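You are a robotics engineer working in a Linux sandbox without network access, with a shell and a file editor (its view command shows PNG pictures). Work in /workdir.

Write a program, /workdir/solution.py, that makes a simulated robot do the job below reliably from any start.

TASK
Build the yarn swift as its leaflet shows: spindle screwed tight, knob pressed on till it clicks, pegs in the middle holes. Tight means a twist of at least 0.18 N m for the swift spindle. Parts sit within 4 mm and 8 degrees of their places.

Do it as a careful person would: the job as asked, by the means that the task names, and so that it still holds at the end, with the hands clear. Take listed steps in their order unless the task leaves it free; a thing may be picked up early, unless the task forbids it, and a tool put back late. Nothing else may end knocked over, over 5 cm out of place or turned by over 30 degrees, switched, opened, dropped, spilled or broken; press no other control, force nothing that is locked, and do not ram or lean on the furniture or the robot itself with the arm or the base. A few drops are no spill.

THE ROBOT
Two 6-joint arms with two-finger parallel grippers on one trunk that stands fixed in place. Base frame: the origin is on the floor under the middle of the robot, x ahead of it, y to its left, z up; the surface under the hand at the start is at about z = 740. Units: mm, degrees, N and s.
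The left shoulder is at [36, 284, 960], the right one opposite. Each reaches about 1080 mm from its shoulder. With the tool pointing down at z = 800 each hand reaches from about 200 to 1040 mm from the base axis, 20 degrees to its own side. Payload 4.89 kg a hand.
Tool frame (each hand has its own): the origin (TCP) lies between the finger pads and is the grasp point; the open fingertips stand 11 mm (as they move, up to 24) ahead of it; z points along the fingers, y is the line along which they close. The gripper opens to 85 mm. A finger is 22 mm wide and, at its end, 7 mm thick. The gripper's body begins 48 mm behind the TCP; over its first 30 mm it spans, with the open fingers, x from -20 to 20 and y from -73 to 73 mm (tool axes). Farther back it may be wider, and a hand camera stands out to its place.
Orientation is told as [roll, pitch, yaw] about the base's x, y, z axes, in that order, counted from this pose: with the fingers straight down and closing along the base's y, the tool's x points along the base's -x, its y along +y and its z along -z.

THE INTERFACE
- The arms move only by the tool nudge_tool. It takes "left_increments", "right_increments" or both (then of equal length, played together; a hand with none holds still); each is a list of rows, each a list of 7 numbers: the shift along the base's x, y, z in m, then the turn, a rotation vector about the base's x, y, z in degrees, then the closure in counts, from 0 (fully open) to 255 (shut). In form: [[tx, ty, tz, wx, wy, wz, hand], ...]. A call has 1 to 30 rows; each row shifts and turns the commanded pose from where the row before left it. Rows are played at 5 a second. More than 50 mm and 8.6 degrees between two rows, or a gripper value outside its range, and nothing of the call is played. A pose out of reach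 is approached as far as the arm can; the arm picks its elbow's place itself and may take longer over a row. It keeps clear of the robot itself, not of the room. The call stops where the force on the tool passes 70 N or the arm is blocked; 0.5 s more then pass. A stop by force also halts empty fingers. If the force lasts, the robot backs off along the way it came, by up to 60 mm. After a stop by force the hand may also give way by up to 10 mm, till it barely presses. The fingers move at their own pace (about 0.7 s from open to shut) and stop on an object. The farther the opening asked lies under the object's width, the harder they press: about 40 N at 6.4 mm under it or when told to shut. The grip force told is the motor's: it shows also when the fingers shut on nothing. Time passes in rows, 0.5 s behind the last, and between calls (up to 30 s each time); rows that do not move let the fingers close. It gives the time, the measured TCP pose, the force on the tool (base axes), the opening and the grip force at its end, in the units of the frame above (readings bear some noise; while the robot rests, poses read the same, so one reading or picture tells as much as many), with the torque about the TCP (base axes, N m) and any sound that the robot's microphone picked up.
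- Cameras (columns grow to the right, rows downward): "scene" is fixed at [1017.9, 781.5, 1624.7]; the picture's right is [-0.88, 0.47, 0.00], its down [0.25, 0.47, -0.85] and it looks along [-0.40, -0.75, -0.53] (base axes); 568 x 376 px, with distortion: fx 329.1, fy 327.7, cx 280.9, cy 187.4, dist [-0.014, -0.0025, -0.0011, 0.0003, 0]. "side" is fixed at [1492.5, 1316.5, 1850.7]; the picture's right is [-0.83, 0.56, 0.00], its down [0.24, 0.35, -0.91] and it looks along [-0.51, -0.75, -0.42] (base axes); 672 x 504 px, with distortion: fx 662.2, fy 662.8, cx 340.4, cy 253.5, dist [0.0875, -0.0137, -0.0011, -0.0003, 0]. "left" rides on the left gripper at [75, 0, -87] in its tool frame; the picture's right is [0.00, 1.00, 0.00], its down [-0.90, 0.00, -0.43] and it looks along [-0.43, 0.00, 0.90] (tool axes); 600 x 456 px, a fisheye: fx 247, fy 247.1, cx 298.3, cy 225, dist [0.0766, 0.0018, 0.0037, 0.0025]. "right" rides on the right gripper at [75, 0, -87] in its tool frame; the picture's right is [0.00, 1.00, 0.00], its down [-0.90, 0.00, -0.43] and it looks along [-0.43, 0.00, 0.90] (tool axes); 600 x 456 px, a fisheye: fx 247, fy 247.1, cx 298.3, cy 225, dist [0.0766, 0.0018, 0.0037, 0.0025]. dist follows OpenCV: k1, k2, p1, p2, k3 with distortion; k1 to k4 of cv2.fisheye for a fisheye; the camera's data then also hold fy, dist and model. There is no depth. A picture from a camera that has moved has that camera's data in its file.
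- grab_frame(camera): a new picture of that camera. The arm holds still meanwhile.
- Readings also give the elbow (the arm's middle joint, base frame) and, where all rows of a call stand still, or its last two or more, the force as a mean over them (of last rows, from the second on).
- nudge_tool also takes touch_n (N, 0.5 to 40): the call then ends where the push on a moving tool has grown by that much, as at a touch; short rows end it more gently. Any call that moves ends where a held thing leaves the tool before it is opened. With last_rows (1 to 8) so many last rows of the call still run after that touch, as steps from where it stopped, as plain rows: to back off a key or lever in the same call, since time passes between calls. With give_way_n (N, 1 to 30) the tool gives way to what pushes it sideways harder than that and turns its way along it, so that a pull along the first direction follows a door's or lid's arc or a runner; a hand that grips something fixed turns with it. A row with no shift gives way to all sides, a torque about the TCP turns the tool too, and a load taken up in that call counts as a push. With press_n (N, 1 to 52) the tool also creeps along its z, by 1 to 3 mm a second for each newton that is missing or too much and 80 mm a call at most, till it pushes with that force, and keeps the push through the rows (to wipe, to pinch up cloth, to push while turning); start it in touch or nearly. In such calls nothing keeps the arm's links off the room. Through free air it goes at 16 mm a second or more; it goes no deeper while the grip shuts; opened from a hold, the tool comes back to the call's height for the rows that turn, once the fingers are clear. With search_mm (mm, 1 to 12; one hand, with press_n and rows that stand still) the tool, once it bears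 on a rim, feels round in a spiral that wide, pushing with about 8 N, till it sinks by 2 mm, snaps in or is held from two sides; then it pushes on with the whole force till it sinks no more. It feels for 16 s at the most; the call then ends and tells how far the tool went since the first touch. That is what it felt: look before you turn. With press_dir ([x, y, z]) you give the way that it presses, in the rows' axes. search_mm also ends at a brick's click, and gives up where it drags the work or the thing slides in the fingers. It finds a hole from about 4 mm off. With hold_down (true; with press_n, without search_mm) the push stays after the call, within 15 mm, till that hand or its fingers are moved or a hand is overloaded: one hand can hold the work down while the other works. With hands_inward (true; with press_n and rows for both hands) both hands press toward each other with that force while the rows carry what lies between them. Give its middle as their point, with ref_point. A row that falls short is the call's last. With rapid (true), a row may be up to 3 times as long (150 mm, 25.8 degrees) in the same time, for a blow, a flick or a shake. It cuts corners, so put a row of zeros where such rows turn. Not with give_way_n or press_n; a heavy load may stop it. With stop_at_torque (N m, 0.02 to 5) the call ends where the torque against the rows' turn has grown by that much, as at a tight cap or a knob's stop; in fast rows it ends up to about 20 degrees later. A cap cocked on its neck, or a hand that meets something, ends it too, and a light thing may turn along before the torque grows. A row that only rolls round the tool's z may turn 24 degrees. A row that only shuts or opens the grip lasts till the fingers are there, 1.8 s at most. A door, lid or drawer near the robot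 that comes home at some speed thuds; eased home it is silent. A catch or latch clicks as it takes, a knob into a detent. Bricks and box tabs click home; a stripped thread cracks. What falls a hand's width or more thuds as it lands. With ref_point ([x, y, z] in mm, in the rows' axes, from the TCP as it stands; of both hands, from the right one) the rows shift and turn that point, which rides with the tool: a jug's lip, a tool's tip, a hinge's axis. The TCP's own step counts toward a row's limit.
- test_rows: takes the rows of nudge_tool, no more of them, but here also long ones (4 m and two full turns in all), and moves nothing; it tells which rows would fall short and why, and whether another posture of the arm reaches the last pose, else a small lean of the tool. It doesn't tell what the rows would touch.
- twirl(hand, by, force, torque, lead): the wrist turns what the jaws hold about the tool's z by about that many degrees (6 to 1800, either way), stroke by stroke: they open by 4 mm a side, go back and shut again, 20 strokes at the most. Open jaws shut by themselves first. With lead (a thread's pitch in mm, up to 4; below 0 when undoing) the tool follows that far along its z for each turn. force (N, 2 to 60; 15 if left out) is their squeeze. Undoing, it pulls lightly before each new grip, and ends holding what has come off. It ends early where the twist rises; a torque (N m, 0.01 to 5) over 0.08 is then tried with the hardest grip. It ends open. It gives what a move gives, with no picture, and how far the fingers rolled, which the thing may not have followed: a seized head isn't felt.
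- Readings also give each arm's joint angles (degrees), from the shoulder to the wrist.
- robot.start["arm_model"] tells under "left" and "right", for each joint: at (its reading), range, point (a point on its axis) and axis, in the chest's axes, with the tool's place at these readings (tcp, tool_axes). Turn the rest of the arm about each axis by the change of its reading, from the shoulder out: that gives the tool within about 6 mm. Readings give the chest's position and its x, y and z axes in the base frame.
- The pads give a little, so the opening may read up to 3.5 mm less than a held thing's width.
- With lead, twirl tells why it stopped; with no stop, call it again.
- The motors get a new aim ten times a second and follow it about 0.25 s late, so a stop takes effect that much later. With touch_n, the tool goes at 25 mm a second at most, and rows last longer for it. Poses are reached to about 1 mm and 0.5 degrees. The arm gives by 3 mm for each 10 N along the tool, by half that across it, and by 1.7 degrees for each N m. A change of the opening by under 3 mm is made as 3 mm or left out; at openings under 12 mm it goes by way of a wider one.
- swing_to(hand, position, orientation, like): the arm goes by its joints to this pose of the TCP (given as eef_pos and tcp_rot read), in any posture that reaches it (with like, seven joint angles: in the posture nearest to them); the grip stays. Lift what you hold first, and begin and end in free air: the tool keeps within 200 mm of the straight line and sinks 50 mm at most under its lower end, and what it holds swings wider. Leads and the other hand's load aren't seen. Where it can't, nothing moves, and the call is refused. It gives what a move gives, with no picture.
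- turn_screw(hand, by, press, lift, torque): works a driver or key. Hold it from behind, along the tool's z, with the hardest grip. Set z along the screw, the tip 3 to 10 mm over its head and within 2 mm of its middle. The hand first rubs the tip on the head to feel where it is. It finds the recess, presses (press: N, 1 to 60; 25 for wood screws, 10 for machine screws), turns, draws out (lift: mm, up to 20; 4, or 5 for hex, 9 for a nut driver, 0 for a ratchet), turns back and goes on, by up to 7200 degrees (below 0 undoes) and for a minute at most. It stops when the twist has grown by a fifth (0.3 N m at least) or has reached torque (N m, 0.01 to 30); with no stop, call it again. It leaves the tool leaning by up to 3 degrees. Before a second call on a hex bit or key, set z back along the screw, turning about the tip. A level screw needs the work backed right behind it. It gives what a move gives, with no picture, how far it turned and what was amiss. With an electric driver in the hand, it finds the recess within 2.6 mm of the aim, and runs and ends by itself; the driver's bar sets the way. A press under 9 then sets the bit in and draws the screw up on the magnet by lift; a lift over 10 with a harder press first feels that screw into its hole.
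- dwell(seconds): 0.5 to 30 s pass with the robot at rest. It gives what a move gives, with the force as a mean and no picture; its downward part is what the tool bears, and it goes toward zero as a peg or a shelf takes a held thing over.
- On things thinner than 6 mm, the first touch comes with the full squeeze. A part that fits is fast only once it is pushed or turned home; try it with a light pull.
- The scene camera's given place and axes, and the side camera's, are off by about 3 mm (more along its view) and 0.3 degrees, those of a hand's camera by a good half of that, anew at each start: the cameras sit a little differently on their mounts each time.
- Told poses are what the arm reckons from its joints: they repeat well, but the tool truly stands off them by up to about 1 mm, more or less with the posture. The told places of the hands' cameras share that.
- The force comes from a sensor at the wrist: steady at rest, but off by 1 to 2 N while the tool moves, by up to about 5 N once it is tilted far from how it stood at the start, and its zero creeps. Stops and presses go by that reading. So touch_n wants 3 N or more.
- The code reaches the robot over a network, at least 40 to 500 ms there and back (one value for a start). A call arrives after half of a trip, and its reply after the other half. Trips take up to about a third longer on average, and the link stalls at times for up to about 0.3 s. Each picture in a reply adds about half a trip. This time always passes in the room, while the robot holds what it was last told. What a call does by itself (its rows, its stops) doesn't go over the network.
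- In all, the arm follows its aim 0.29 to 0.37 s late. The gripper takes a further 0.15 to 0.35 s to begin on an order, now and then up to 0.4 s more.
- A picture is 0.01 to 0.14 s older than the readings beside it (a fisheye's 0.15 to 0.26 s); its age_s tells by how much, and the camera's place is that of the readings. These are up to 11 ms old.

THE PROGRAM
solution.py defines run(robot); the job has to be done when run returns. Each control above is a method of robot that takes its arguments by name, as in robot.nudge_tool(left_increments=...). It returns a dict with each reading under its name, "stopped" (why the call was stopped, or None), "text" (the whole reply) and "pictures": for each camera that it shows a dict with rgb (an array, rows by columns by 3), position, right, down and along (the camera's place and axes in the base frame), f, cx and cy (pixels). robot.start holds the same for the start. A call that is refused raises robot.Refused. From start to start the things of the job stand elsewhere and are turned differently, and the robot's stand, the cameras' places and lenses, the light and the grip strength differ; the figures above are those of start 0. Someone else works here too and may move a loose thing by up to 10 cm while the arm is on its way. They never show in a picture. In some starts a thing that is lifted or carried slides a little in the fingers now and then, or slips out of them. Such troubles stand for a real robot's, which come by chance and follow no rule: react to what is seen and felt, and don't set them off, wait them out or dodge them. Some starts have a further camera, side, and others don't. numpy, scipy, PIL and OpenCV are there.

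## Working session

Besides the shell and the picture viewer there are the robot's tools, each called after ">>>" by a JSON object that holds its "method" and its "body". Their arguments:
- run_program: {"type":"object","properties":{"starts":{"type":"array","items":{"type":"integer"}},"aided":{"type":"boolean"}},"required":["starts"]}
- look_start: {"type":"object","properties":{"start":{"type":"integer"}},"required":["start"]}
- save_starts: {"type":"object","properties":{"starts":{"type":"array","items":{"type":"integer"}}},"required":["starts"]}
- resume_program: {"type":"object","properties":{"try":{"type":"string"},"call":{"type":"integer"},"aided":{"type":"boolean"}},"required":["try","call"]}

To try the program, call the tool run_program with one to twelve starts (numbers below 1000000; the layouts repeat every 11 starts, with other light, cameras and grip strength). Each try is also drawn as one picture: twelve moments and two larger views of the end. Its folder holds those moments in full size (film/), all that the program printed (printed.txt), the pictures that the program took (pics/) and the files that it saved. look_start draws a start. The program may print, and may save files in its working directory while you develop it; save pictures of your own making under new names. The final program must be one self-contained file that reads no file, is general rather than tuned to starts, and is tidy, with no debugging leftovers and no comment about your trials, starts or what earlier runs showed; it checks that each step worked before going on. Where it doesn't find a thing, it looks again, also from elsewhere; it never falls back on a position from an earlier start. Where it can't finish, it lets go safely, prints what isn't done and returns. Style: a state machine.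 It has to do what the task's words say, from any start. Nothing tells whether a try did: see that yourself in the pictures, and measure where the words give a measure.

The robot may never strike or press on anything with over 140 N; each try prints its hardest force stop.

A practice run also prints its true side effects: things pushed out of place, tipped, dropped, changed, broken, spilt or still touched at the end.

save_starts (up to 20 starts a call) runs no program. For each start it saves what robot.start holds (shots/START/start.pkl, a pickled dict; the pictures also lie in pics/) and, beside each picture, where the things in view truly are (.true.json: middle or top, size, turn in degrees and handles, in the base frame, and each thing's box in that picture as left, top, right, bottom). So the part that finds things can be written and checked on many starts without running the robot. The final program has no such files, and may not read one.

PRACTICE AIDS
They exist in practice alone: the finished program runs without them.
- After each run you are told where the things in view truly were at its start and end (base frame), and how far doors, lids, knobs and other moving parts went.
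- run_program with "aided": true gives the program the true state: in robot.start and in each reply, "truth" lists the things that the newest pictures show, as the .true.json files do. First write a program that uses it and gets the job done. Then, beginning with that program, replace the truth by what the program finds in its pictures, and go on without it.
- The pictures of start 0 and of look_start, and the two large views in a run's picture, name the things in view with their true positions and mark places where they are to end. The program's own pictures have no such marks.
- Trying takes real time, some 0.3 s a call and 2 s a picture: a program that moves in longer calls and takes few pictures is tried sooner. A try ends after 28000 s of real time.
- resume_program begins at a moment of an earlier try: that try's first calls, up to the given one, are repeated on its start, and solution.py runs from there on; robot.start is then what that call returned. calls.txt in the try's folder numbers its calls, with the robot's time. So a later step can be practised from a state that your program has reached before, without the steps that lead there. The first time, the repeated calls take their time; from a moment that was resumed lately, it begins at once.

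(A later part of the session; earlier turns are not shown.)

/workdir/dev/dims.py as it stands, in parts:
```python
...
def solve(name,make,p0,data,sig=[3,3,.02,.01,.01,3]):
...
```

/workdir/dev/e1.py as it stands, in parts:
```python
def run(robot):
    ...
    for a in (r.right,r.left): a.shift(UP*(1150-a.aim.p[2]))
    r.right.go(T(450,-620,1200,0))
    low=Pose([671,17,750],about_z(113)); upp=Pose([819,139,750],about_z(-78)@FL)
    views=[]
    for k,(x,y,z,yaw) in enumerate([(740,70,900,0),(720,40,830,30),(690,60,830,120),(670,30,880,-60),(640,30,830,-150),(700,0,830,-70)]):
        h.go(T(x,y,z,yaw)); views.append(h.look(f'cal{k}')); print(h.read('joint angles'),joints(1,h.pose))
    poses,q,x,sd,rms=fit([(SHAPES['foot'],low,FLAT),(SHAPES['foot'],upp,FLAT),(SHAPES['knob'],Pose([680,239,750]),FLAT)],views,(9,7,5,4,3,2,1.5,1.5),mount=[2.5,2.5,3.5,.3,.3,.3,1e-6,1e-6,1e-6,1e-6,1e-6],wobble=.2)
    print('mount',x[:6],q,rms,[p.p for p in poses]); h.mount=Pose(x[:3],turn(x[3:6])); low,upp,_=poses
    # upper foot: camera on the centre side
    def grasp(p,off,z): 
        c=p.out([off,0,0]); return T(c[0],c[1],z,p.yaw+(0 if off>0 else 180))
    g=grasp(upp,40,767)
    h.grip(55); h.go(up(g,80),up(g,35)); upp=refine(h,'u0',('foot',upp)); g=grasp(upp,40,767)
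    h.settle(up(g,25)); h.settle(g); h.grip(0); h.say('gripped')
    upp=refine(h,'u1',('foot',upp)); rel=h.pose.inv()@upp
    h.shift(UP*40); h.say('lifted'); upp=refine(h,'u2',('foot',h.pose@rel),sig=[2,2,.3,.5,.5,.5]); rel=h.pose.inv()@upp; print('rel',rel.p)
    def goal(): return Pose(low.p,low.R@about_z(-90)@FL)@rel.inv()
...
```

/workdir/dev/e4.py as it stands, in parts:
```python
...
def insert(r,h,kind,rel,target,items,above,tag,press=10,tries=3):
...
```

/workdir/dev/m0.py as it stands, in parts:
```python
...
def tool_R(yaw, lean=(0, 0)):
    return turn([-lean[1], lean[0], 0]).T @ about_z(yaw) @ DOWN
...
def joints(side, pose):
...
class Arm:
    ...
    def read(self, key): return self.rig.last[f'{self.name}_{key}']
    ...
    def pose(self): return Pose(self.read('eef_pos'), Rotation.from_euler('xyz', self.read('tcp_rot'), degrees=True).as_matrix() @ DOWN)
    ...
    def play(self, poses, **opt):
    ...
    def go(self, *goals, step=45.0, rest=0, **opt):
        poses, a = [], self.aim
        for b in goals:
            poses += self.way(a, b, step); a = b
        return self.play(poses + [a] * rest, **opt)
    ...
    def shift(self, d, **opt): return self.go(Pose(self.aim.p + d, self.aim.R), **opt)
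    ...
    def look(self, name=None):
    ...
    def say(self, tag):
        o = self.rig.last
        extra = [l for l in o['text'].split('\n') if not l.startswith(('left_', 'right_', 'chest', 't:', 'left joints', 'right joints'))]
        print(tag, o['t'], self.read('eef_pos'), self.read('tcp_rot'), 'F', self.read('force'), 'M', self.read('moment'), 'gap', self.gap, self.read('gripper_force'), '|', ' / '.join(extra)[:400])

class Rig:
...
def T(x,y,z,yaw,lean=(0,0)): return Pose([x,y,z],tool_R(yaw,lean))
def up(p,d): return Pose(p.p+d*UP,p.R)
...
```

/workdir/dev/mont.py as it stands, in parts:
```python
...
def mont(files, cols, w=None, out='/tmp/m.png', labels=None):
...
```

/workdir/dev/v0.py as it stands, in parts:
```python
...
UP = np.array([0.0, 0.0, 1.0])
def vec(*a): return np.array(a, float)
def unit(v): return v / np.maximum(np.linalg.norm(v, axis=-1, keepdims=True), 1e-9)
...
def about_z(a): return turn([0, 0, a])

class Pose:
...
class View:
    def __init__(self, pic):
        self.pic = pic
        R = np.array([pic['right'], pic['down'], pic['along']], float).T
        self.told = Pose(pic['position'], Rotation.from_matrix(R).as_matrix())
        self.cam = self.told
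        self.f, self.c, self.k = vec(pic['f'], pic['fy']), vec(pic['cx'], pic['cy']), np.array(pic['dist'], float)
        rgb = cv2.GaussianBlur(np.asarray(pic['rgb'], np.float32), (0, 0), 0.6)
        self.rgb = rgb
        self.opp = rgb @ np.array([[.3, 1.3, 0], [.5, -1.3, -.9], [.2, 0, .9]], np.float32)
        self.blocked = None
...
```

View /tmp/m.png

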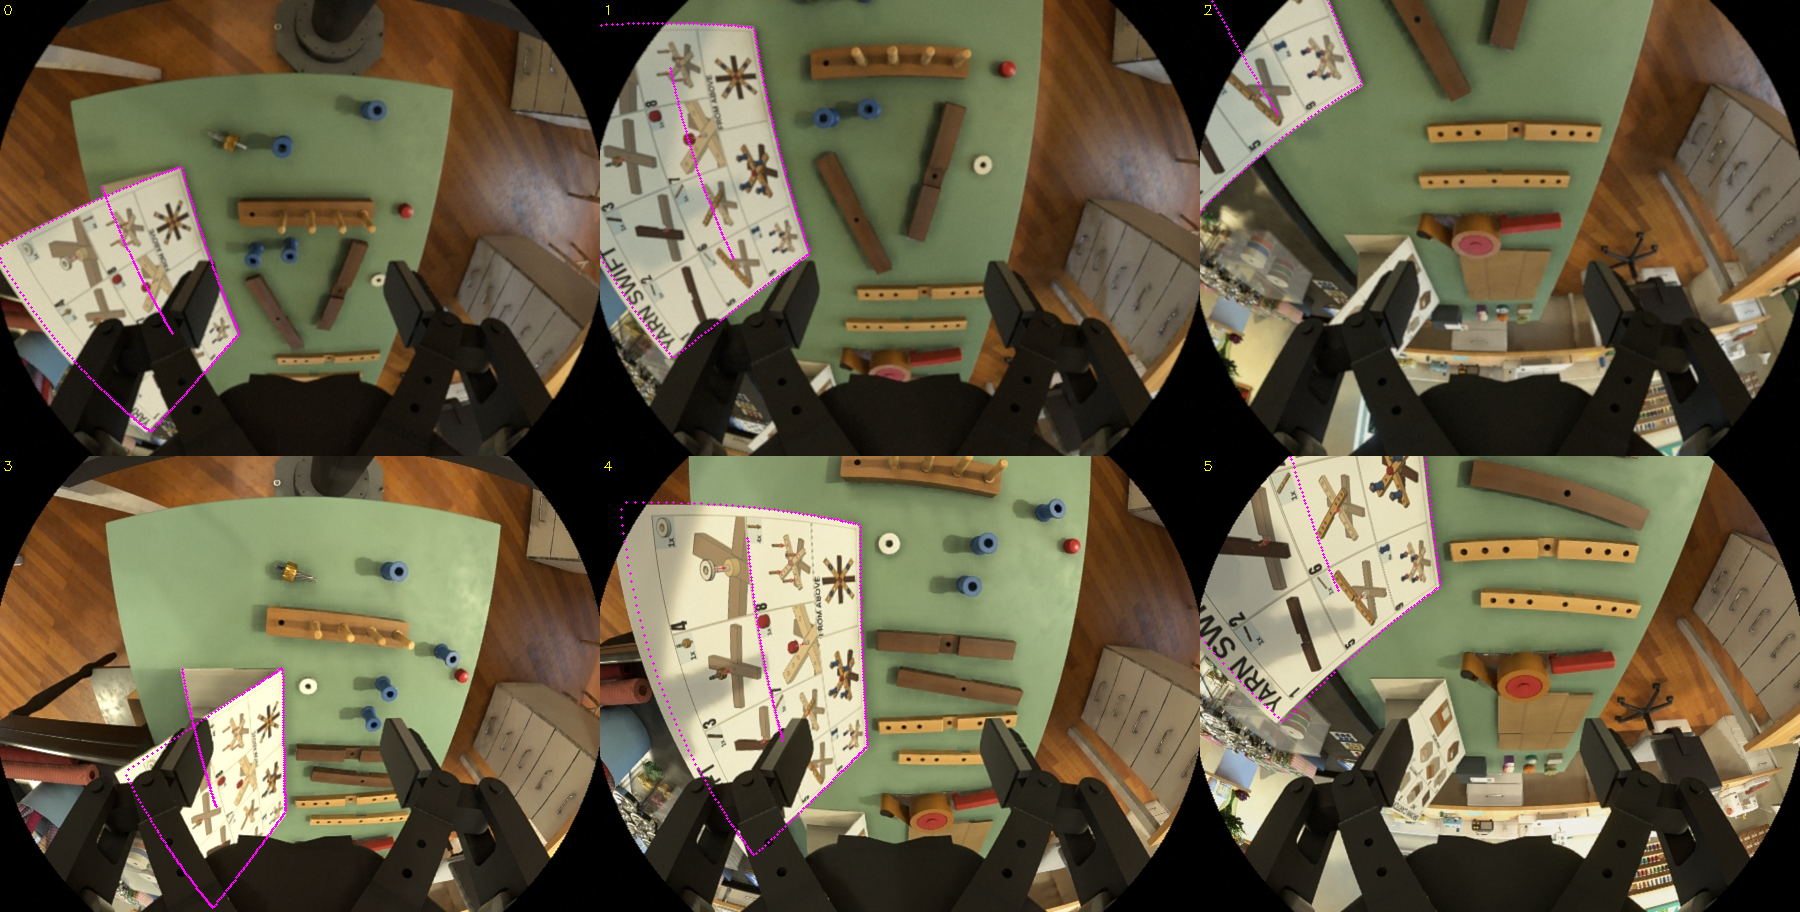

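```bash
cd /workdir && cat > dev/e6.py <<'E'
def run(robot):
    r=Rig(robot); h=r.left
    for a in (r.right,r.left): a.shift(UP*(1120-a.aim.p[2]))
    r.right.go(T(450,-620,1200,0))
    h.closure=255
    h.go(T(880,100,1000,0,(20,0))); h.look('a'); h.play([h.aim])
    def far():
        return max([t for t in r.last['truth'] if 'arm' in t['name']],key=lambda t:t['centre'][0])
    for k,(press,pull) in enumerate([(4,30),(7,30)]):
        t=far(); print(t)
        u=about_z(t['yaw'])[:,0]; u=u*np.sign(u[1])
        c=vec(*t['centre'][:2],756)+u*125
        d=unit(c[:2]-vec(60,420))
        R=tool_R(math.degrees(math.atan2(d[1],d[0]))+180,d*40)
        corner=vec(-11,0,24.3)
        g=Pose(c-R@corner,R); print(g.p,joints(1,g),joints(1,up(g,15)),R[:,0])
        h.go(Pose(g.p+vec(*(-d*60),80),R),up(g,15)); h.say('above'); h.look(f'b{k}')
        h.shift(UP*-22,step=3,touch_n=3); h.say('touch')
        h.go(Pose(h.aim.p+vec(*(-d*pull),0),h.aim.R),step=6,press_n=press,press_dir=[0,0,-1]); h.say('drag')
        h.shift(UP*25); h.look(f'c{k}'); h.play([h.aim]); print(far())
E
cat dev/v0.py dev/m0.py dev/e6.py > solution.py
```

```text
(no output)
```

>>> {"method": "run_program", "body": {"starts": [0,6], "aided": true}}

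```text
start 0: the program crashed; ended at 26 s after 16 calls; force stops 0; side effects: none; picture: runs/018_start0/film.png
truly, at the start (base frame, mm): lower swift foot middle [703.0, -40.0, 750.0], turned 167.0 degrees; upper swift foot middle [779.0, -172.0, 750.0], turned 23.0 degrees; bearing washer middle [681.0, 42.0, 744.0], turned 103.0 degrees; swift arm middle [948.0, -43.0, 748.0], turned -89.0 degrees; swift arm middle [1050.0, -77.0, 748.0], turned -89.0 degrees; swift peg middle [524.0, -20.0, 788.0], turned -179.0 degrees; yarn roller middle [597.0, -144.0, 762.0], turned -145.0 degrees; swift peg middle [525.0, -65.0, 788.0], turned -179.0 degrees; yarn roller middle [607.0, -209.0, 762.0], turned -23.0 degrees; swift peg middle [525.0, -110.0, 788.0], turned -179.0 degrees; yarn roller middle [354.0, -18.0, 762.0], turned -67.0 degrees; swift peg middle [526.0, -155.0, 788.0], turned -179.0 degrees; yarn roller middle [413.0, -154.0, 762.0], turned -66.0 degrees; swift spindle middle [403.0, -243.0, 755.0], turned -25.0 degrees; swift knob middle [523.0, 67.0, 750.0], turned 121.0 degrees; yarn swift leaflet middle [668.0, -400.0, 873.0], turned -172.0 degrees
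truly, at the end (base frame, mm): 
{'name': 'swift arm', 'centre': [1050.0, -77.0, 748.0], 'size': [280.0, 28.0, 16.0], 'yaw': -89.0, 'tilt': 180, 'foot_top_z': [740.0, 756.0]}
[1041.09   50.52  781.69] (array([ 12.  ,  85.73,  17.3 , 142.71,  84.46, 173.37]), 9.277488859043842) (array([ 12.  ,  84.27,  18.14, 142.08,  84.46, 173.37]), 10.193176844783125) [ 0.72 -0.27  0.64]
above 16.1 [1041.9, 51.1, 798.3] [0.2, 40.1, 159.5] F [0.8, -0.7, -0.5] M [0.12, 0.02, 0.06] gap 0.0 22.7 | 
touch 20.6 [1042.1, 51.2, 781.9] [0.2, 40.1, 159.5] F [0.8, -0.5, 0.3] M [0.12, 0.03, 0.05] gap 0.0 22.6 | stopped in row 8 (left hand): the force on the tool changed by as much as was asked; the commanded pose now lies on the row's line, as far along as the tool got
drag 22.4 [1014.6, 61.4, 781.8] [0.1, 40.5, 159.4] F [3.2, -1.8, 4.8] M [0.06, -0.07, 0.03] gap 0.0 29.8 | 
Traceback (most recent call last):
  File "solution.py", line 349, in run
    h.shift(UP*25); h.look(f'c{k}'); h.play([h.aim]); print(far())
                                                            ~~~^^
  File "solution.py", line 337, in far
    return max([t for t in r.last['truth'] if 'arm' in t['name']],key=lambda t:t['centre'][0])
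ValueError: max() iterable argument is empty

start 6: the program ran to its end; ended at 35 s after 25 calls; force stops 0; side effects: none; picture: runs/018_start6/film.png
truly, at the start (base frame, mm): lower swift foot middle [654.0, -148.0, 750.0], turned -76.0 degrees; upper swift foot middle [813.0, -141.0, 750.0], turned 79.0 degrees; bearing washer middle [599.0, 22.0, 744.0], turned 99.0 degrees; swift arm middle [921.0, -30.0, 748.0], turned -81.0 degrees; swift arm middle [1056.0, -52.0, 748.0], turned -92.0 degrees; swift peg middle [500.0, 27.0, 788.0], turned 180.0 degrees; yarn roller middle [575.0, -159.0, 762.0], turned -69.0 degrees; swift peg middle [500.0, -18.0, 788.0], turned 180.0 degrees; yarn roller middle [652.0, 85.0, 762.0], turned 165.0 degrees; swift peg middle [500.0, -63.0, 788.0], turned 180.0 degrees; yarn roller middle [436.0, 82.0, 762.0], turned 10.0 degrees; swift peg middle [500.0, -108.0, 788.0], turned 180.0 degrees; yarn roller middle [736.0, 41.0, 762.0], turned 166.0 degrees; swift spindle middle [402.0, -208.0, 755.0], turned -164.0 degrees; swift knob middle [389.0, -25.0, 750.0], turned -177.0 degrees; yarn swift leaflet middle [632.0, -399.0, 873.0], turned -175.0 degrees
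truly, at the end (base frame, mm): lower swift foot middle [654.0, -148.0, 750.0], turned -76.0 degrees; upper swift foot middle [813.0, -141.0, 750.0], turned 79.0 degrees; bearing washer middle [599.0, 22.0, 744.0], turned 99.0 degrees; swift arm middle [921.0, -30.0, 748.0], turned -81.0 degrees; swift arm middle [1049.0, -34.0, 748.0], turned -77.0 degrees; swift peg middle [500.0, 27.0, 788.0], turned 180.0 degrees; yarn roller middle [575.0, -159.0, 762.0], turned -69.0 degrees; swift peg middle [500.0, -18.0, 788.0], turned 180.0 degrees; yarn roller middle [652.0, 85.0, 762.0], turned 165.0 degrees; swift peg middle [500.0, -63.0, 788.0], turned 180.0 degrees; yarn roller middle [436.0, 82.0, 762.0], turned 10.0 degrees; swift peg middle [500.0, -108.0, 788.0], turned 180.0 degrees; yarn roller middle [736.0, 41.0, 762.0], turned 166.0 degrees; swift spindle middle [402.0, -208.0, 755.0], turned -164.0 degrees; swift knob middle [389.0, -25.0, 750.0], turned -177.0 degrees; red tape gun middle [1187.0, -82.0, 769.0], turned -80.0 degrees
{'name': 'swift arm', 'centre': [1056.0, -52.0, 748.0], 'size': [280.0, 28.0, 16.0], 'yaw': -92.0, 'tilt': 180, 'foot_top_z': [740.0, 756.0]}
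[1053.57   75.28  781.69] (array([ 10.53,  87.38,  13.83, 140.89,  84.48, 173.39]), 5.93282340304188) (array([ 10.53,  85.83,  14.86, 140.37,  84.48, 173.39]), 6.844790562594426) [ 0.72 -0.25  0.64]
above 15.4 [1053.5, 75.8, 799.4] [0.1, 39.8, 161.1] F [-1.1, 1.3, 2.9] M [-0.11, 0.13, -0.08] gap 0.0 34.2 | 
touch 19.1 [1053.4, 76.0, 780.9] [0.0, 39.9, 161.0] F [-1.1, 1.1, 3.3] M [-0.08, 0.08, -0.02] gap 0.0 33.6 | stopped in row 8 (left hand): the force on the tool changed by as much as was asked; the commanded pose now lies on the row's line, as far along as the tool got
drag 21.1 [1024.9, 85.7, 781.2] [0.0, 40.0, 161.0] F [0.2, 1.1, 2.7] M [-0.13, 0.08, -0.09] gap 0.0 33.2 | 
{'name': 'swift arm', 'centre': [1051.0, -46.0, 748.0], 'size': [280.0, 28.0, 16.0], 'yaw': -86.0, 'tilt': 180, 'foot_top_z': [740.0, 756.0]}
{'name': 'swift arm', 'centre': [1051.0, -46.0, 748.0], 'size': [280.0, 28.0, 16.0], 'yaw': -86.0, 'tilt': 180, 'foot_top_z': [740.0, 756.0]}
[1035.49   81.06  781.69] (array([ 10.37,  80.45,  28.5 , 148.62,  84.36, 173.25]), 25.09687828716619) (array([ 10.37,  79.11,  29.03, 147.81,  84.36, 173.25]), 26.030581907640567) [ 0.72 -0.25  0.64]
above 26.0 [1035.8, 80.8, 795.7] [0.1, 39.8, 161.0] F [-0.8, 1.3, 2.2] M [-0.11, 0.11, -0.06] gap 0.0 33.9 | 
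touch 29.4 [1035.7, 80.9, 780.9] [0.0, 39.9, 161.0] F [-0.9, 1.2, 3.1] M [-0.12, 0.06, -0.07] gap 0.0 33.6 | stopped in row 7 (left hand): the force on the tool changed by as much as was asked; the commanded pose now lies on the row's line, as far along as the tool got
drag 31.4 [1008.7, 90.1, 781.2] [0.0, 40.3, 161.0] F [1.0, 0.3, 6.8] M [-0.14, 0.06, -0.08] gap 0.0 31.6 | 
{'name': 'swift arm', 'centre': [1049.0, -34.0, 748.0], 'size': [280.0, 28.0, 16.0], 'yaw': -77.0, 'tilt': 180, 'foot_top_z': [740.0, 756.0]}
```

```bash
mkdir -p /workdir/src && cd /workdir/src && cat > p1.py <<'E'
"""Build the yarn swift in the order of its leaflet.

Lengths are in mm, angles in degrees, forces in N; poses are in the robot's base frame unless said otherwise.
The left hand does the work and its camera does the seeing; the right arm is parked out of the way.
"""
import itertools
import math

import cv2
import numpy as np
from scipy.spatial.transform import Rotation

TABLE = 740.0
UP = np.array([0.0, 0.0, 1.0])


# ---------------------------------------------------------------- geometry

def vec(*values):
    return np.array(values, float)


def norm(v):
    return np.linalg.norm(v, axis=-1)


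def unit(v):
    return v / np.maximum(norm(v), 1e-9)[..., None]


def wrap(angle, period=360.0):
    return (angle + period / 2) % period - period / 2


def turn(rotvec):
    return Rotation.from_rotvec(np.radians(rotvec)).as_matrix()


def turn_of(R):
    return np.degrees(Rotation.from_matrix(R).as_rotvec())


def about_z(angle):
    c, s = math.cos(math.radians(angle)), math.sin(math.radians(angle))
    return np.array([[c, -s, 0], [s, c, 0], [0, 0, 1]])


def heading(v):
    return math.degrees(math.atan2(v[1], v[0]))


def tilt(v):
    """Angle between a unit vector and straight up."""
    return math.degrees(math.acos(np.clip(v[2], -1, 1)))


class Pose:
    def __init__(self, p=(0, 0, 0), R=np.eye(3)):
        self.p, self.R = np.array(p, float), np.array(R, float)

    def __matmul__(self, other):
        return Pose(self.p + self.R @ other.p, self.R @ other.R)

    def inv(self):
        return Pose(-self.R.T @ self.p, self.R.T)

    def out(self, X):
        return np.asarray(X, float) @ self.R.T + self.p

    def into(self, X):
        return (np.asarray(X, float) - self.p) @ self.R

    def moved(self, shift):
        return Pose(self.p + shift, self.R)

    def raised(self, height):
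        return self.moved(height * UP)

    def spun(self, angle, centre=None):
        """This pose turned about the vertical through a point (its own origin if none is given)."""
        centre, R = self.p if centre is None else centre, about_z(angle)
        return Pose(centre + R @ (self.p - centre), R @ self.R)

    @property
    def yaw(self):
        return heading(self.R[:, 0])


FLIPPED, ON_SIDE = turn([180, 0, 0]), turn([0, 90, 0])


# ---------------------------------------------------------------- shapes
# Each shape has points on its skin, points in its core, the edges seen from an eye point (places and tangents),
# a distance function and a test for which points it hides from an eye point. All are in the shape's own frame.

def ring(x, y, z, radius, count):
    a = (np.arange(count) + 0.5) * 2 * np.pi / count
    c, s = np.cos(a), np.sin(a)
    return np.c_[x + radius * c, y + radius * s, np.full(count, z)], np.c_[-s, c, np.zeros(count)]


def line(a, b, step, trim=1.5):
    a, b = vec(*a), vec(*b)
    length = norm(b - a)
    count = max(1, int((length - 2 * trim) / step))
    t = (trim + (np.arange(count) + 0.5) * (length - 2 * trim) / count) / length
    return a + t[:, None] * (b - a), np.tile((b - a) / length, (count, 1))


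def join(pairs):
    return tuple(np.concatenate(column) for column in zip(*pairs))


def lattice(lo, hi, step):
    axes = [np.linspace(a, b, math.ceil((b - a) / step) + 1) for a, b in zip(lo, hi)]
    return np.stack(np.meshgrid(*axes, indexing='ij'), -1).reshape(-1, 3)


def box_distance(excess):
    return norm(np.maximum(excess, 0)) + np.minimum(excess.max(-1), 0)


class Boxes:
    def __init__(self, boxes):
        self.boxes = [(np.minimum(a, b), np.maximum(a, b)) for a, b in np.array(boxes, float)]
        self.corners = np.array([c for box in self.boxes for c in itertools.product(*zip(*box))])
        self.radius = norm(self.corners).max()

    def distance(self, X):
        return np.min([box_distance(np.maximum(lo - X, X - hi)) for lo, hi in self.boxes], 0)

    def hides(self, X, eye, grow):
        sight = np.where(np.abs(eye - X) < 1e-9, 1e-9, eye - X)
        hidden = np.zeros(len(X), bool)
        for lo, hi in self.boxes:
            a, b = (lo - grow - X) / sight, (hi + grow - X) / sight
            hidden |= np.maximum(np.minimum(a, b).max(1), 0) < np.minimum(np.maximum(a, b).min(1), 1)
        return hidden


class Bar(Boxes):
    """A bar along x with holes along z and, if asked, a notch in its upper half."""

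    def __init__(self, length, width, height, notch=0.0, holes=(), bore=0.0):
        l, w, h, n = length / 2, width / 2, height / 2, notch / 2
        self.half = vec(l, w, h)
        super().__init__([((-l, -w, -h), (-n, w, h)), ((n, -w, -h), (l, w, h)), ((-l, -w, -h), (l, w, 0))]
                         if notch else [(-self.half, self.half)])
        side = [(-l, -h), (l, -h), (l, h)] + ([(n, h), (n, 0), (-n, 0), (-n, h)] if notch else []) + [(-l, h)]
        pieces = []
        for (x0, z0), (x1, z1) in zip(side, side[1:] + side[:1]):
            pieces += [line((x0, y, z0), (x1, y, z1), 5) for y in (-w, w)] + [line((x0, -w, z0), (x0, w, z0), w / 8)]
        pieces += [ring(x, 0, z, bore, 16) for x in holes for z in (-h, 0 if abs(x) < n else h)]
        self.creases = join(pieces)
        points = np.concatenate([lattice(lo, hi, 9) for lo, hi in self.boxes])
        self.skin = points[self.distance(points) > -0.1]
        self.core = lattice((6 - l, 6 - w, 0), (l - 6, w - 6, 0), w * 0.6)

    def edges(self, eye):
        return self.creases


class Leaflet(Boxes):
    """A card that leans back from the front edge of its foot; its origin is the middle of that edge."""
    STANCE = turn([-28, 0, 0])

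    def __init__(self, width, height, depth):
        w = width / 2
        super().__init__([((-w, 0, 0), (w, 1, height))])
        rim = [(-w, 0, 0), (w, 0, 0), (w, 0, height), (-w, 0, height)]
        self.creases = join([line(a, b, 8) for a, b in zip(rim, rim[1:] + rim[:1])])
        foot = lattice((-w, 0, 1), (w, depth, 1), 12) @ self.STANCE
        self.skin = np.r_[lattice((-w, 0, 0), (w, 0, height), 12), foot]
        self.core = lattice((10 - w, 0, 10), (w - 10, 0, height - 10), 20)

    def edges(self, eye):
        return self.creases


class Turned:
    """A part turned about z, given by its (radius, z) profile from the bottom up and the bore at its ends."""

    def __init__(self, profile, bore=0.0):
        self.profile = np.array(profile, float)
        self.radius = norm(self.profile).max()
        self.normals = unit(np.diff(self.profile, axis=0))[:, ::-1] * (1, -1)
        self.spans = [(a[1], b[1], a[0], b[0]) for a, b in zip(self.profile, self.profile[1:]) if b[1] > a[1]]
        self.mouths = [ring(0, 0, z, bore, 24) for z in self.profile[[0, -1], 1] if bore]
        levels = [(z, r0 + (r1 - r0) * (z - z0) / (z1 - z0)) for z0, z1, r0, r1 in self.spans
                  for z in np.linspace(z0, z1, math.ceil((z1 - z0) / 6) + 1)]
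        self.skin = np.concatenate([ring(0, 0, z, r, 4 + int(r))[0] for z, r in levels])
        self.core = np.concatenate([ring(0, 0, 0.85 * z, (0.6 * r + 0.5 * bore), 6)[0] for z, r in levels])

    def distance(self, X):
        rho, z = norm(X[:, :2]), X[:, 2]
        return np.min([box_distance(np.c_[rho - max(r0, r1), np.maximum(z0 - z, z - z1)])
                       for z0, z1, r0, r1 in self.spans], 0)

    def edges(self, eye):
        pieces = list(self.mouths)
        for (r, z), n0, n1 in zip(self.profile[1:], self.normals, self.normals[1:]):
            if n0[0] * n1[1] - n0[1] * n1[0] > 0:
                X, T = ring(0, 0, z, r, max(16, int(3.2 * r)))
                sight = np.c_[X[:, :2] @ eye[:2] / r - r, np.full(len(X), eye[2] - z)]
                keep = ((sight @ n0) * (sight @ n1) < 0) | ((sight @ n0 > 0) & (n0 @ n1 < 0.3))
                pieces.append((X[keep], T[keep]))
        for (r0, z0), (r1, z1), n in zip(self.profile, self.profile[1:], self.normals):
            if n[0] < 0.1 or math.hypot(r1 - r0, z1 - z0) < 3.5:
                continue
            graze = (r0 - n[1] / n[0] * (eye[2] - z0)) / max(norm(eye[:2]), 1e-6)
            for side in (-1, 1) if abs(graze) < 1 else ():
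                way = about_z(heading(eye) + side * math.degrees(math.acos(graze)))[:, 0]
                pieces.append(line(r0 * way + z0 * UP, r1 * way + z1 * UP, 2, 0.7))
        return join(pieces)

    def hides(self, X, eye, grow):
        sight = eye - X
        rise = np.where(np.abs(sight[:, 2]) < 1e-9, 1e-9, sight[:, 2])
        nearest = -(X[:, :2] * sight[:, :2]).sum(1) / np.maximum((sight[:, :2] ** 2).sum(1), 1e-9)
        hidden = np.zeros(len(X), bool)
        for z0, z1, r0, r1 in self.spans:
            a, b = (z0 - grow - X[:, 2]) / rise, (z1 + grow - X[:, 2]) / rise
            t0, t1 = np.maximum(np.minimum(a, b), 0), np.minimum(np.maximum(a, b), 1)
            rho = norm(X[:, :2] + np.clip(nearest, t0, t1)[:, None] * sight[:, :2])
            hidden |= (t0 < t1) & (rho < (min(r0, r1) if grow < 0 else max(r0, r1)) + grow)
        return hidden


class Group:
    """Several things taken as one rigid shape."""

    def __init__(self, things, origin):
        self.members = [(t.shape, origin.inv() @ t.pose) for t in things]
        self.radius = max(norm(pose.p) + shape.radius for shape, pose in self.members)
        self.core = np.concatenate([pose.out(shape.core) for shape, pose in self.members])

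    def edges(self, eye):
        seen = [(shape.edges(pose.into(eye)), pose) for shape, pose in self.members]
        return join([(pose.out(X), T @ pose.R.T) for (X, T), pose in seen])

    def hides(self, X, eye, grow):
        return np.any([shape.hides(pose.into(X), pose.into(eye), grow) for shape, pose in self.members], 0)


# ---------------------------------------------------------------- the things of the job

class Kind:
    """A kind of thing: its shape, its colours, the attitudes it can rest in, and its width between the jaws."""

    def __init__(self, name, shape, colours, rests, width=0.0):
        self.name, self.shape, self.colours, self.rests, self.width = name, shape, colours, rests, width
        self.round = isinstance(shape, Turned)


class Thing:
    def __init__(self, kind, pose, shape=None):
        self.kind, self.pose, self.shape = kind, pose, shape or kind.shape

    @property
    def skin(self):
        return self.pose.out(self.shape.skin)

    def distance(self, X):
        return self.shape.distance(self.pose.into(X))


UPRIGHT = np.eye(3)
LYING = [ON_SIDE, ON_SIDE.T]
FOOT = Bar(240, 32, 20, 33, [0], 4.3)
ARM = Bar(280, 28, 16, 28.6, [-120, -90, -60, 0, 60, 90, 120], 5.2)
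LOWER_FOOT = Kind('lower foot', FOOT, ['dark wood'], [UPRIGHT], 32)
UPPER_FOOT = Kind('upper foot', FOOT, ['dark wood'], [FLIPPED], 32)
LOWER_ARM = Kind('lower arm', ARM, ['light wood'], [UPRIGHT], 28)
UPPER_ARM = Kind('upper arm', ARM, ['light wood'], [FLIPPED], 28)
SPINDLE = Kind('spindle', Turned([(0, -23.5), (3.4, -23.5), (3.85, -22), (3.85, -7.9), (14.6, -7.9), (14.6, 7.9),
                                  (4.9, 7.9), (4.9, 33.4), (3.85, 33.4), (3.85, 42.7), (0, 42.7)]),
               ['brass', 'grey'], LYING, 29.3)
WASHER = Kind('washer', Turned([(0, -4), (16, -4), (16, 4), (0, 4)], 5.6), ['grey'], [UPRIGHT, ON_SIDE], 32)
KNOB = Kind('knob', Turned([(0, -10), (13, -10), (13, 3), (11.75, 7), (8, 9), (0, 10)]),
            ['red'], [UPRIGHT, FLIPPED] + LYING, 25.6)
PEG = Kind('peg', Turned([(0, -15), (5, -15), (5, 0), (9, 0), (9, 4), (6, 4), (6, 58), (4, 60), (0, 60)]),
           ['light wood'], LYING + [UPRIGHT], 12)
ROLLER = Kind('roller', Turned([(0, -22.5), (14.7, -22.5), (14.7, -17.5), (11.4, -16.3), (11.4, 16.3), (14.7, 17.5),
                                (14.7, 22.5), (0, 22.5)], 7), ['blue'], [UPRIGHT, ON_SIDE], 29.6)
BLOCK = Kind('peg block', Bar(230, 44, 26, 0, [-90, -45, 0, 45, 90], 5.5), ['light wood', 'dark wood'], [UPRIGHT])
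LEAFLET = Kind('leaflet', Leaflet(420, 300, 193), ['grey'], [Leaflet.STANCE, about_z(180) @ Leaflet.STANCE])
STEPS = [LOWER_FOOT, UPPER_FOOT, SPINDLE, WASHER, LOWER_ARM, UPPER_ARM, KNOB] + [PEG] * 4 + [ROLLER] * 4
E
cat > p2.py <<'E'


# ---------------------------------------------------------------- seeing

# Middle and spread of each colour as (log red/green, log blue/green, log green), counted from the table's colour.
COLOURS = {
    'table': ((0, 0, -0.1), (0.045, 0.06, 0.5)),
    'blue': ((-0.17, 0.57, -0.7), (0.12, 0.18, 0.6)),
    'red': ((1.05, 0.14, -0.8), (0.25, 0.1, 0.6)),
    'grey': ((0.14, 0.15, 0.1), (0.06, 0.08, 0.5)),
    'brass': ((0.38, -0.62, -0.4), (0.09, 0.16, 0.45)),
    'light wood': ((0.4, -0.27, -0.15), (0.06, 0.08, 0.35)),
    'dark wood': ((0.44, -0.08, -0.6), (0.08, 0.08, 0.32)),
    'black': ((0.23, 0.05, -1.55), (0.1, 0.1, 0.28)),
}
TABLE_HUE = vec(-0.12, -0.34)
OPPONENT = np.array([[0.3, 1.3, 0], [0.5, -1.3, -0.9], [0.2, 0, 0.9]], np.float32)


def sample(image, uv):
    return cv2.remap(image, uv[..., 0].astype(np.float32), uv[..., 1].astype(np.float32), cv2.INTER_LINEAR,
                     borderMode=cv2.BORDER_REPLICATE)


def colour_shares(rgb):
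    """For each colour, how likely each pixel is to show it. The table in the picture serves as the white balance."""
    logs = np.log(cv2.GaussianBlur(rgb, (0, 0), 0.6) + 8)
    tone = np.dstack([logs[..., 0] - logs[..., 1], logs[..., 2] - logs[..., 1], logs[..., 1]])
    pixels, table = tone[::3, ::3].reshape(-1, 3), np.r_[TABLE_HUE, 4.9]
    for radius in (0.14, 0.1, 0.07, 0.07):
        near = pixels[norm(pixels[:, :2] - table[:2]) < radius]
        if len(near) > 200:
            table = np.median(near, 0)
    odds = {name: np.exp(-0.5 * (((tone - table - middle) / spread) ** 2).sum(2)).astype(np.float32)
            for name, (middle, spread) in COLOURS.items()}
    total = sum(odds.values()) + 0.002
    return {name: value / total for name, value in odds.items()}


class View:
    """A picture of the hand's fisheye camera. The mount corrects the camera's told place."""

    def __init__(self, picture, mount, pads):
        axes = np.array([picture['right'], picture['down'], picture['along']], float).T
        self.told = Pose(picture['position'], Rotation.from_matrix(axes).as_matrix())
        self.camera, self.pads = self.told @ mount, pads
        self.focal, self.centre = vec(picture['f'], picture['fy']), vec(picture['cx'], picture['cy'])
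        self.bend = np.r_[picture['dist'][3::-1], 1.0]
        rgb = cv2.GaussianBlur(np.asarray(picture['rgb'], np.float32), (0, 0), 0.6)
        self.contrast, self.shares = rgb @ OPPONENT, colour_shares(rgb)
        rows, columns = np.indices(rgb.shape[:2])
        gripper = ((self.shares['black'] > 0.4) & (rows > self.centre[1] + 10)).astype(np.uint8)
        gripper = cv2.dilate(cv2.morphologyEx(gripper, cv2.MORPH_OPEN, np.ones((7, 7))), np.ones((9, 9)))
        self.usable = (gripper == 0) & (norm((np.dstack([columns, rows]) - self.centre) / self.focal) < 1.18)
        self.usable[:3] = self.usable[-3:] = self.usable[:, :3] = self.usable[:, -3:] = False

    def project(self, X):
        d = self.camera.into(X)
        off_axis = np.maximum(norm(d[..., :2]), 1e-9)
        angle = np.arctan2(off_axis, d[..., 2])
        return self.centre + self.focal * d[..., :2] * (angle * np.polyval(self.bend, angle ** 2) / off_axis)[..., None]

    def pixels(self, X, others=()):
        """Where points lie in the picture, and which of them are in plain sight."""
        uv = self.project(X)
        height, width = self.usable.shape
        seen = self.usable[np.clip(uv[:, 1], 0, height - 1).astype(int), np.clip(uv[:, 0], 0, width - 1).astype(int)]
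        for other in (self.pads, *others):
            sight, towards = unit(X - self.camera.p), other.pose.p - self.camera.p
            behind = seen & (towards @ towards - (sight @ towards) ** 2 < (other.shape.radius + 2) ** 2)
            if behind.any():
                seen[behind] = ~other.shape.hides(other.pose.into(X[behind]), other.pose.into(self.camera.p), 1.0)
        return uv, seen

    def share(self, colours, uv):
        height, width = self.usable.shape
        at = np.clip(uv[:, 1] + 0.5, 0, height - 1).astype(int), np.clip(uv[:, 0] + 0.5, 0, width - 1).astype(int)
        return sum(self.shares[colour][at] for colour in colours)

    def edges(self, thing, others, reach):
        """Match a thing's predicted edges with the nearest ones in the picture, up to `reach` pixels away.

        Gives the edge points, the pixels by which each moves across its edge for a mm along x, y and z,
        the pixels to the edge found, and that edge's strength.
        """
        eye = thing.pose.into(self.camera.p)
        X, T = thing.shape.edges(eye)
        front = ~thing.shape.hides(X, eye, -0.15)
        X, T = thing.pose.out(X[front]), T[front] @ thing.pose.R.T
        uv, seen = self.pixels(X, others)
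        X, T, uv = X[seen], T[seen], uv[seen]
        if not len(X):
            return X, X, np.zeros(0), np.zeros(0)
        along = unit(self.project(X + 0.1 * T) - uv)
        across = along[:, ::-1] * (-1, 1)
        gain = np.stack([((self.project(X + 0.05 * e) - uv) * across).sum(1) / 0.05 for e in np.eye(3)], 1)
        steps = np.arange(-math.ceil(reach) - 1.5, math.ceil(reach) + 1.6, 0.5)
        grid = uv[:, None] + steps[:, None] * across[:, None]
        profile = sum(sample(self.contrast, grid + k * along[:, None]) for k in (-1, 0, 1)) / 3
        slope = norm(profile[:, 2:] - profile[:, :-2])
        strength = (slope / ((profile[:, 2:, 0] + profile[:, :-2, 0]) / 2 + 25))[:, 1:-1]
        a, b, c = slope[:, :-2], slope[:, 1:-1], slope[:, 2:]
        offset = np.clip(steps[2:-2] + 0.25 * (a - c) / np.minimum(a - 2 * b + c, -1e-6), -50, 50)
        merit = (b >= a) * (b > c) * np.minimum(strength, 0.3) * np.exp(-0.5 * (offset / (0.6 * reach + 0.3)) ** 2)
        best = np.arange(len(X)), merit.argmax(1)
        found = merit[best] > 0
        return X, gain, found * offset[best], found * np.clip((strength[best] - 0.025) / 0.1, 0, 1)


COARSE, FINE = (7, 5, 3, 2, 1.5, 1.5), (3, 2, 1.5, 1.5)


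def spread(shift, turning, axes=np.eye(3)):
    """The weight matrix of a guess that may be off by so many mm along, and degrees about, the given axes."""
    both = np.kron(np.eye(2), axes)
    return both @ np.diag(np.r_[shift, turning] ** -2.0) @ both.T


def fit(views, guesses, others=(), reaches=COARSE, mount=None):
    """Move things, given as (thing, spread), until their edges match the views.

    With a spread for the mount, the camera's place on the hand is fitted as well.
    """
    things, size = [thing for thing, _ in guesses], 6 * len(guesses) + 6
    prior = np.zeros((size, size))
    for i, weights in enumerate([w for _, w in guesses] + [np.eye(6) * 1e10 if mount is None else mount]):
        prior[6 * i:6 * i + 6, 6 * i:6 * i + 6] = weights
    moved = np.zeros(size)
    for reach in reaches:
        matches = []
        for view, (i, thing) in itertools.product(views, enumerate(things)):
            X, gain, offset, strength = view.edges(thing, [t for t in (*things, *others) if t is not thing], reach)
            J = np.zeros((len(X), size))
            J[:, 6 * i:6 * i + 6] = np.c_[gain, np.radians(np.cross(X - thing.pose.p, gain))]
            J[:, -6:] = -np.c_[gain @ view.camera.R, np.radians(np.cross(X - view.camera.p, gain)) @ view.camera.R]
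            matches.append((J, offset, strength))
        J, offset, strength = join(matches)
        step = np.zeros(size)
        for scale in (reach / 2, reach / 3, reach / 4):
            weighted = J.T * strength / (4 * scale ** 2 + 4 * (offset - J @ step) ** 2)
            step = np.linalg.solve(weighted @ J + prior, weighted @ offset - prior @ moved)
        moved += step
        for thing, change in zip(things, step.reshape(-1, 6)):
            thing.pose = Pose(thing.pose.p + change[:3], turn(change[3:]) @ thing.pose.R)
        for view in views if mount is not None else ():
            view.camera = view.camera @ Pose(step[-6:-3], turn(step[-3:]))


class Evidence:
    """How well the views bear out that a thing is where it is thought to be.

    shown: how much of it is in sight, counted in whole views; colour: the part of that which has its colours;
    edges: the part of its edges that is found, along the direction where that is least;
    votes: edge points found less edge points missed.
    """

    def __init__(self, views, thing, others=()):
        others = [t for t in others if t is not thing]
        core = thing.pose.out(thing.shape.core)
        shares = np.concatenate([view.share(thing.kind.colours, uv[seen])
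                                 for view in views for uv, seen in [view.pixels(core, others)]])
        _, gain, offset, strength = join([view.edges(thing, others, 2) for view in views])
        found, way = (np.abs(offset) < 1.1) & (strength > 0.15), unit(gain[:, :2])
        self.shown, self.colour = len(shares) / len(core), shares.sum() / max(len(shares), 1)
        self.edges = np.linalg.eigvals(np.linalg.solve(way.T @ way + np.eye(2), way[found].T @ way[found])).real.min()
        self.votes = 2 * found.sum() - len(found)
        self.good = self.colour > 0.45 and self.edges > 0.4


class Plan:
    """The work area seen from above, put together from several views."""
    CELL, CORNER, SIZE = 2.0, vec(200, -660), (510, 560)

    def __init__(self, views):
        self.views, self.layers = views, {}
        self.xy = self.CORNER + self.CELL * np.moveaxis(np.indices(self.SIZE), 0, -1)
        self.screens = []

    def layer(self, colours, z):
        """The mean share of some colours at a height, and how many views show each cell."""
        z = round(z / 4) * 4
        if z not in self.layers:
            X = np.c_[self.xy.reshape(-1, 2), np.full(self.xy[..., 0].size, z)]
            self.layers[z] = [(uv.astype(np.float32), seen) for view in self.views
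                              for uv, seen in [view.pixels(X, self.screens)]]
        total = sum(view.share(colours, uv) * seen for view, (uv, seen) in zip(self.views, self.layers[z]))
        count = sum(seen.astype(int) for _, seen in self.layers[z])
        return (total / np.maximum(count, 1)).reshape(self.SIZE).astype(np.float32), count.reshape(self.SIZE)

    def hide_behind(self, things):
        self.screens, self.layers = list(things), {}

    def table(self):
        """The table's outline as a polygon, or None where no table is seen."""
        green = cv2.morphologyEx((self.layer(['table'], TABLE)[0] > 0.45).astype(np.uint8), cv2.MORPH_OPEN, np.ones((7, 7)))
        _, labels, stats, _ = cv2.connectedComponentsWithStats(green)
        if len(stats) < 2:
            return None
        cells = np.argwhere(labels == 1 + stats[1:, cv2.CC_STAT_AREA].argmax())
        return self.CORNER + self.CELL * cv2.convexHull(cells.astype(np.int32))[:, 0]

    def candidates(self, kind, rest, level, allowed, count):
        """The likeliest poses of a thing that rests in some attitude at some level, by its colour and footprint."""
        skin = kind.shape.skin @ rest.T
        low = skin[skin[:, 2] < skin[:, 2].min() + (10 if kind is LEAFLET else 100)]
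        middle = (low.max(0) + low.min(0)) / 2
        origin = vec(-middle[0], -middle[1], level - skin[:, 2].min())
        layer = self.layer(kind.colours, origin[2] + middle[2])[0]
        half = int((norm(low - middle).max() + 14) / self.CELL)
        best, best_yaw = np.full(self.SIZE, -1, np.float32), np.zeros(self.SIZE)
        for yaw in [0] if kind.round and abs(rest[2, 2]) > 0.9 else np.arange(0, 180, 12 if kind.round else 3):
            cells = np.rint(((low - middle) @ about_z(yaw).T)[:, :2] / self.CELL).astype(np.int32) + half
            inside = np.zeros((2 * half + 1,) * 2, np.uint8)
            if kind.round:
                inside[cells[:, 0], cells[:, 1]] = 1
                inside = cv2.morphologyEx(inside, cv2.MORPH_CLOSE, np.ones((7, 7)))
            else:
                cv2.fillConvexPoly(inside, cv2.convexHull(cells[:, ::-1].copy()), 1)
            around = cv2.dilate(inside, np.ones((11, 11))) - cv2.dilate(inside, np.ones((3, 3)))
            score = cv2.filter2D(layer, -1, (inside / inside.sum() - around / around.sum()).astype(np.float32))
            best_yaw[score > best] = yaw
            best = np.maximum(best, score)
        peaks = np.argwhere((best == cv2.dilate(best, np.ones((15, 15)))) & (best > 0.2) & allowed)
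        peaks = sorted(map(tuple, peaks), key=lambda cell: -best[cell])[:count]
        return [Pose([*self.xy[cell], 0], about_z(best_yaw[cell])) @ Pose(origin, rest) for cell in peaks]
E
cat > /workdir/dev/t1.py <<'E'
import sys,pickle,time; sys.path.insert(0,'/workdir/dev'); import lay,mont
for p in ('p1','p2'): exec(open(f'/workdir/src/{p}.py').read())
np.set_printoptions(precision=1,suppress=True,linewidth=200)
DOWN=np.diag([-1.,1,-1])
def load(f,mount=Pose()):
    pic,o=pickle.load(open(f,'rb'))
    tool=Pose(o['left_eef_pos'],Rotation.from_euler('xyz',o['left_tcp_rot'],degrees=True).as_matrix()@DOWN); g=o['left_finger_gap']/2
    tip=float(np.interp(2*g, [0, 18.5, 28.3, 38.4, 52.5, 68.5, 85.3], [24.5, 24.5, 23.9, 23, 21, 17, 11.1]))
    v=View(pic,mount,Thing(None,tool,Boxes([((-11,s*g,tip-45),(11,s*(g+8),tip)) for s in (-1,1)]))); v.rgb=pic['rgb']; return v
PAL=dict(table=(60,160,60),blue=(255,0,0),red=(0,0,255),grey=(230,230,230),brass=(0,255,255),black=(40,40,40)); PAL['light wood']=(120,190,240); PAL['dark wood']=(30,60,130)
def labels(v):
    im=sum(v.shares[k][...,None]*np.array(c) for k,c in PAL.items())+(1-sum(v.shares.values()))[...,None]*np.array((255,0,255))
    im[~v.usable]*=.4
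    return im.astype(np.uint8)
if __name__=='__main__':
    ims=[]
    for n in (0,1,2,3,4,5,6,7,8,10,31,12):
        v=load(f'/workdir/runs/017_start{n}/v{[1,2,5][n%3]}.pkl'); ims.append(labels(v))
    mont.mont(ims,4,480)
E
cd /workdir && time python3 dev/t1.py
```

```text
real	0m3.326s
user	0m2.817s
sys	0m0.349s
```

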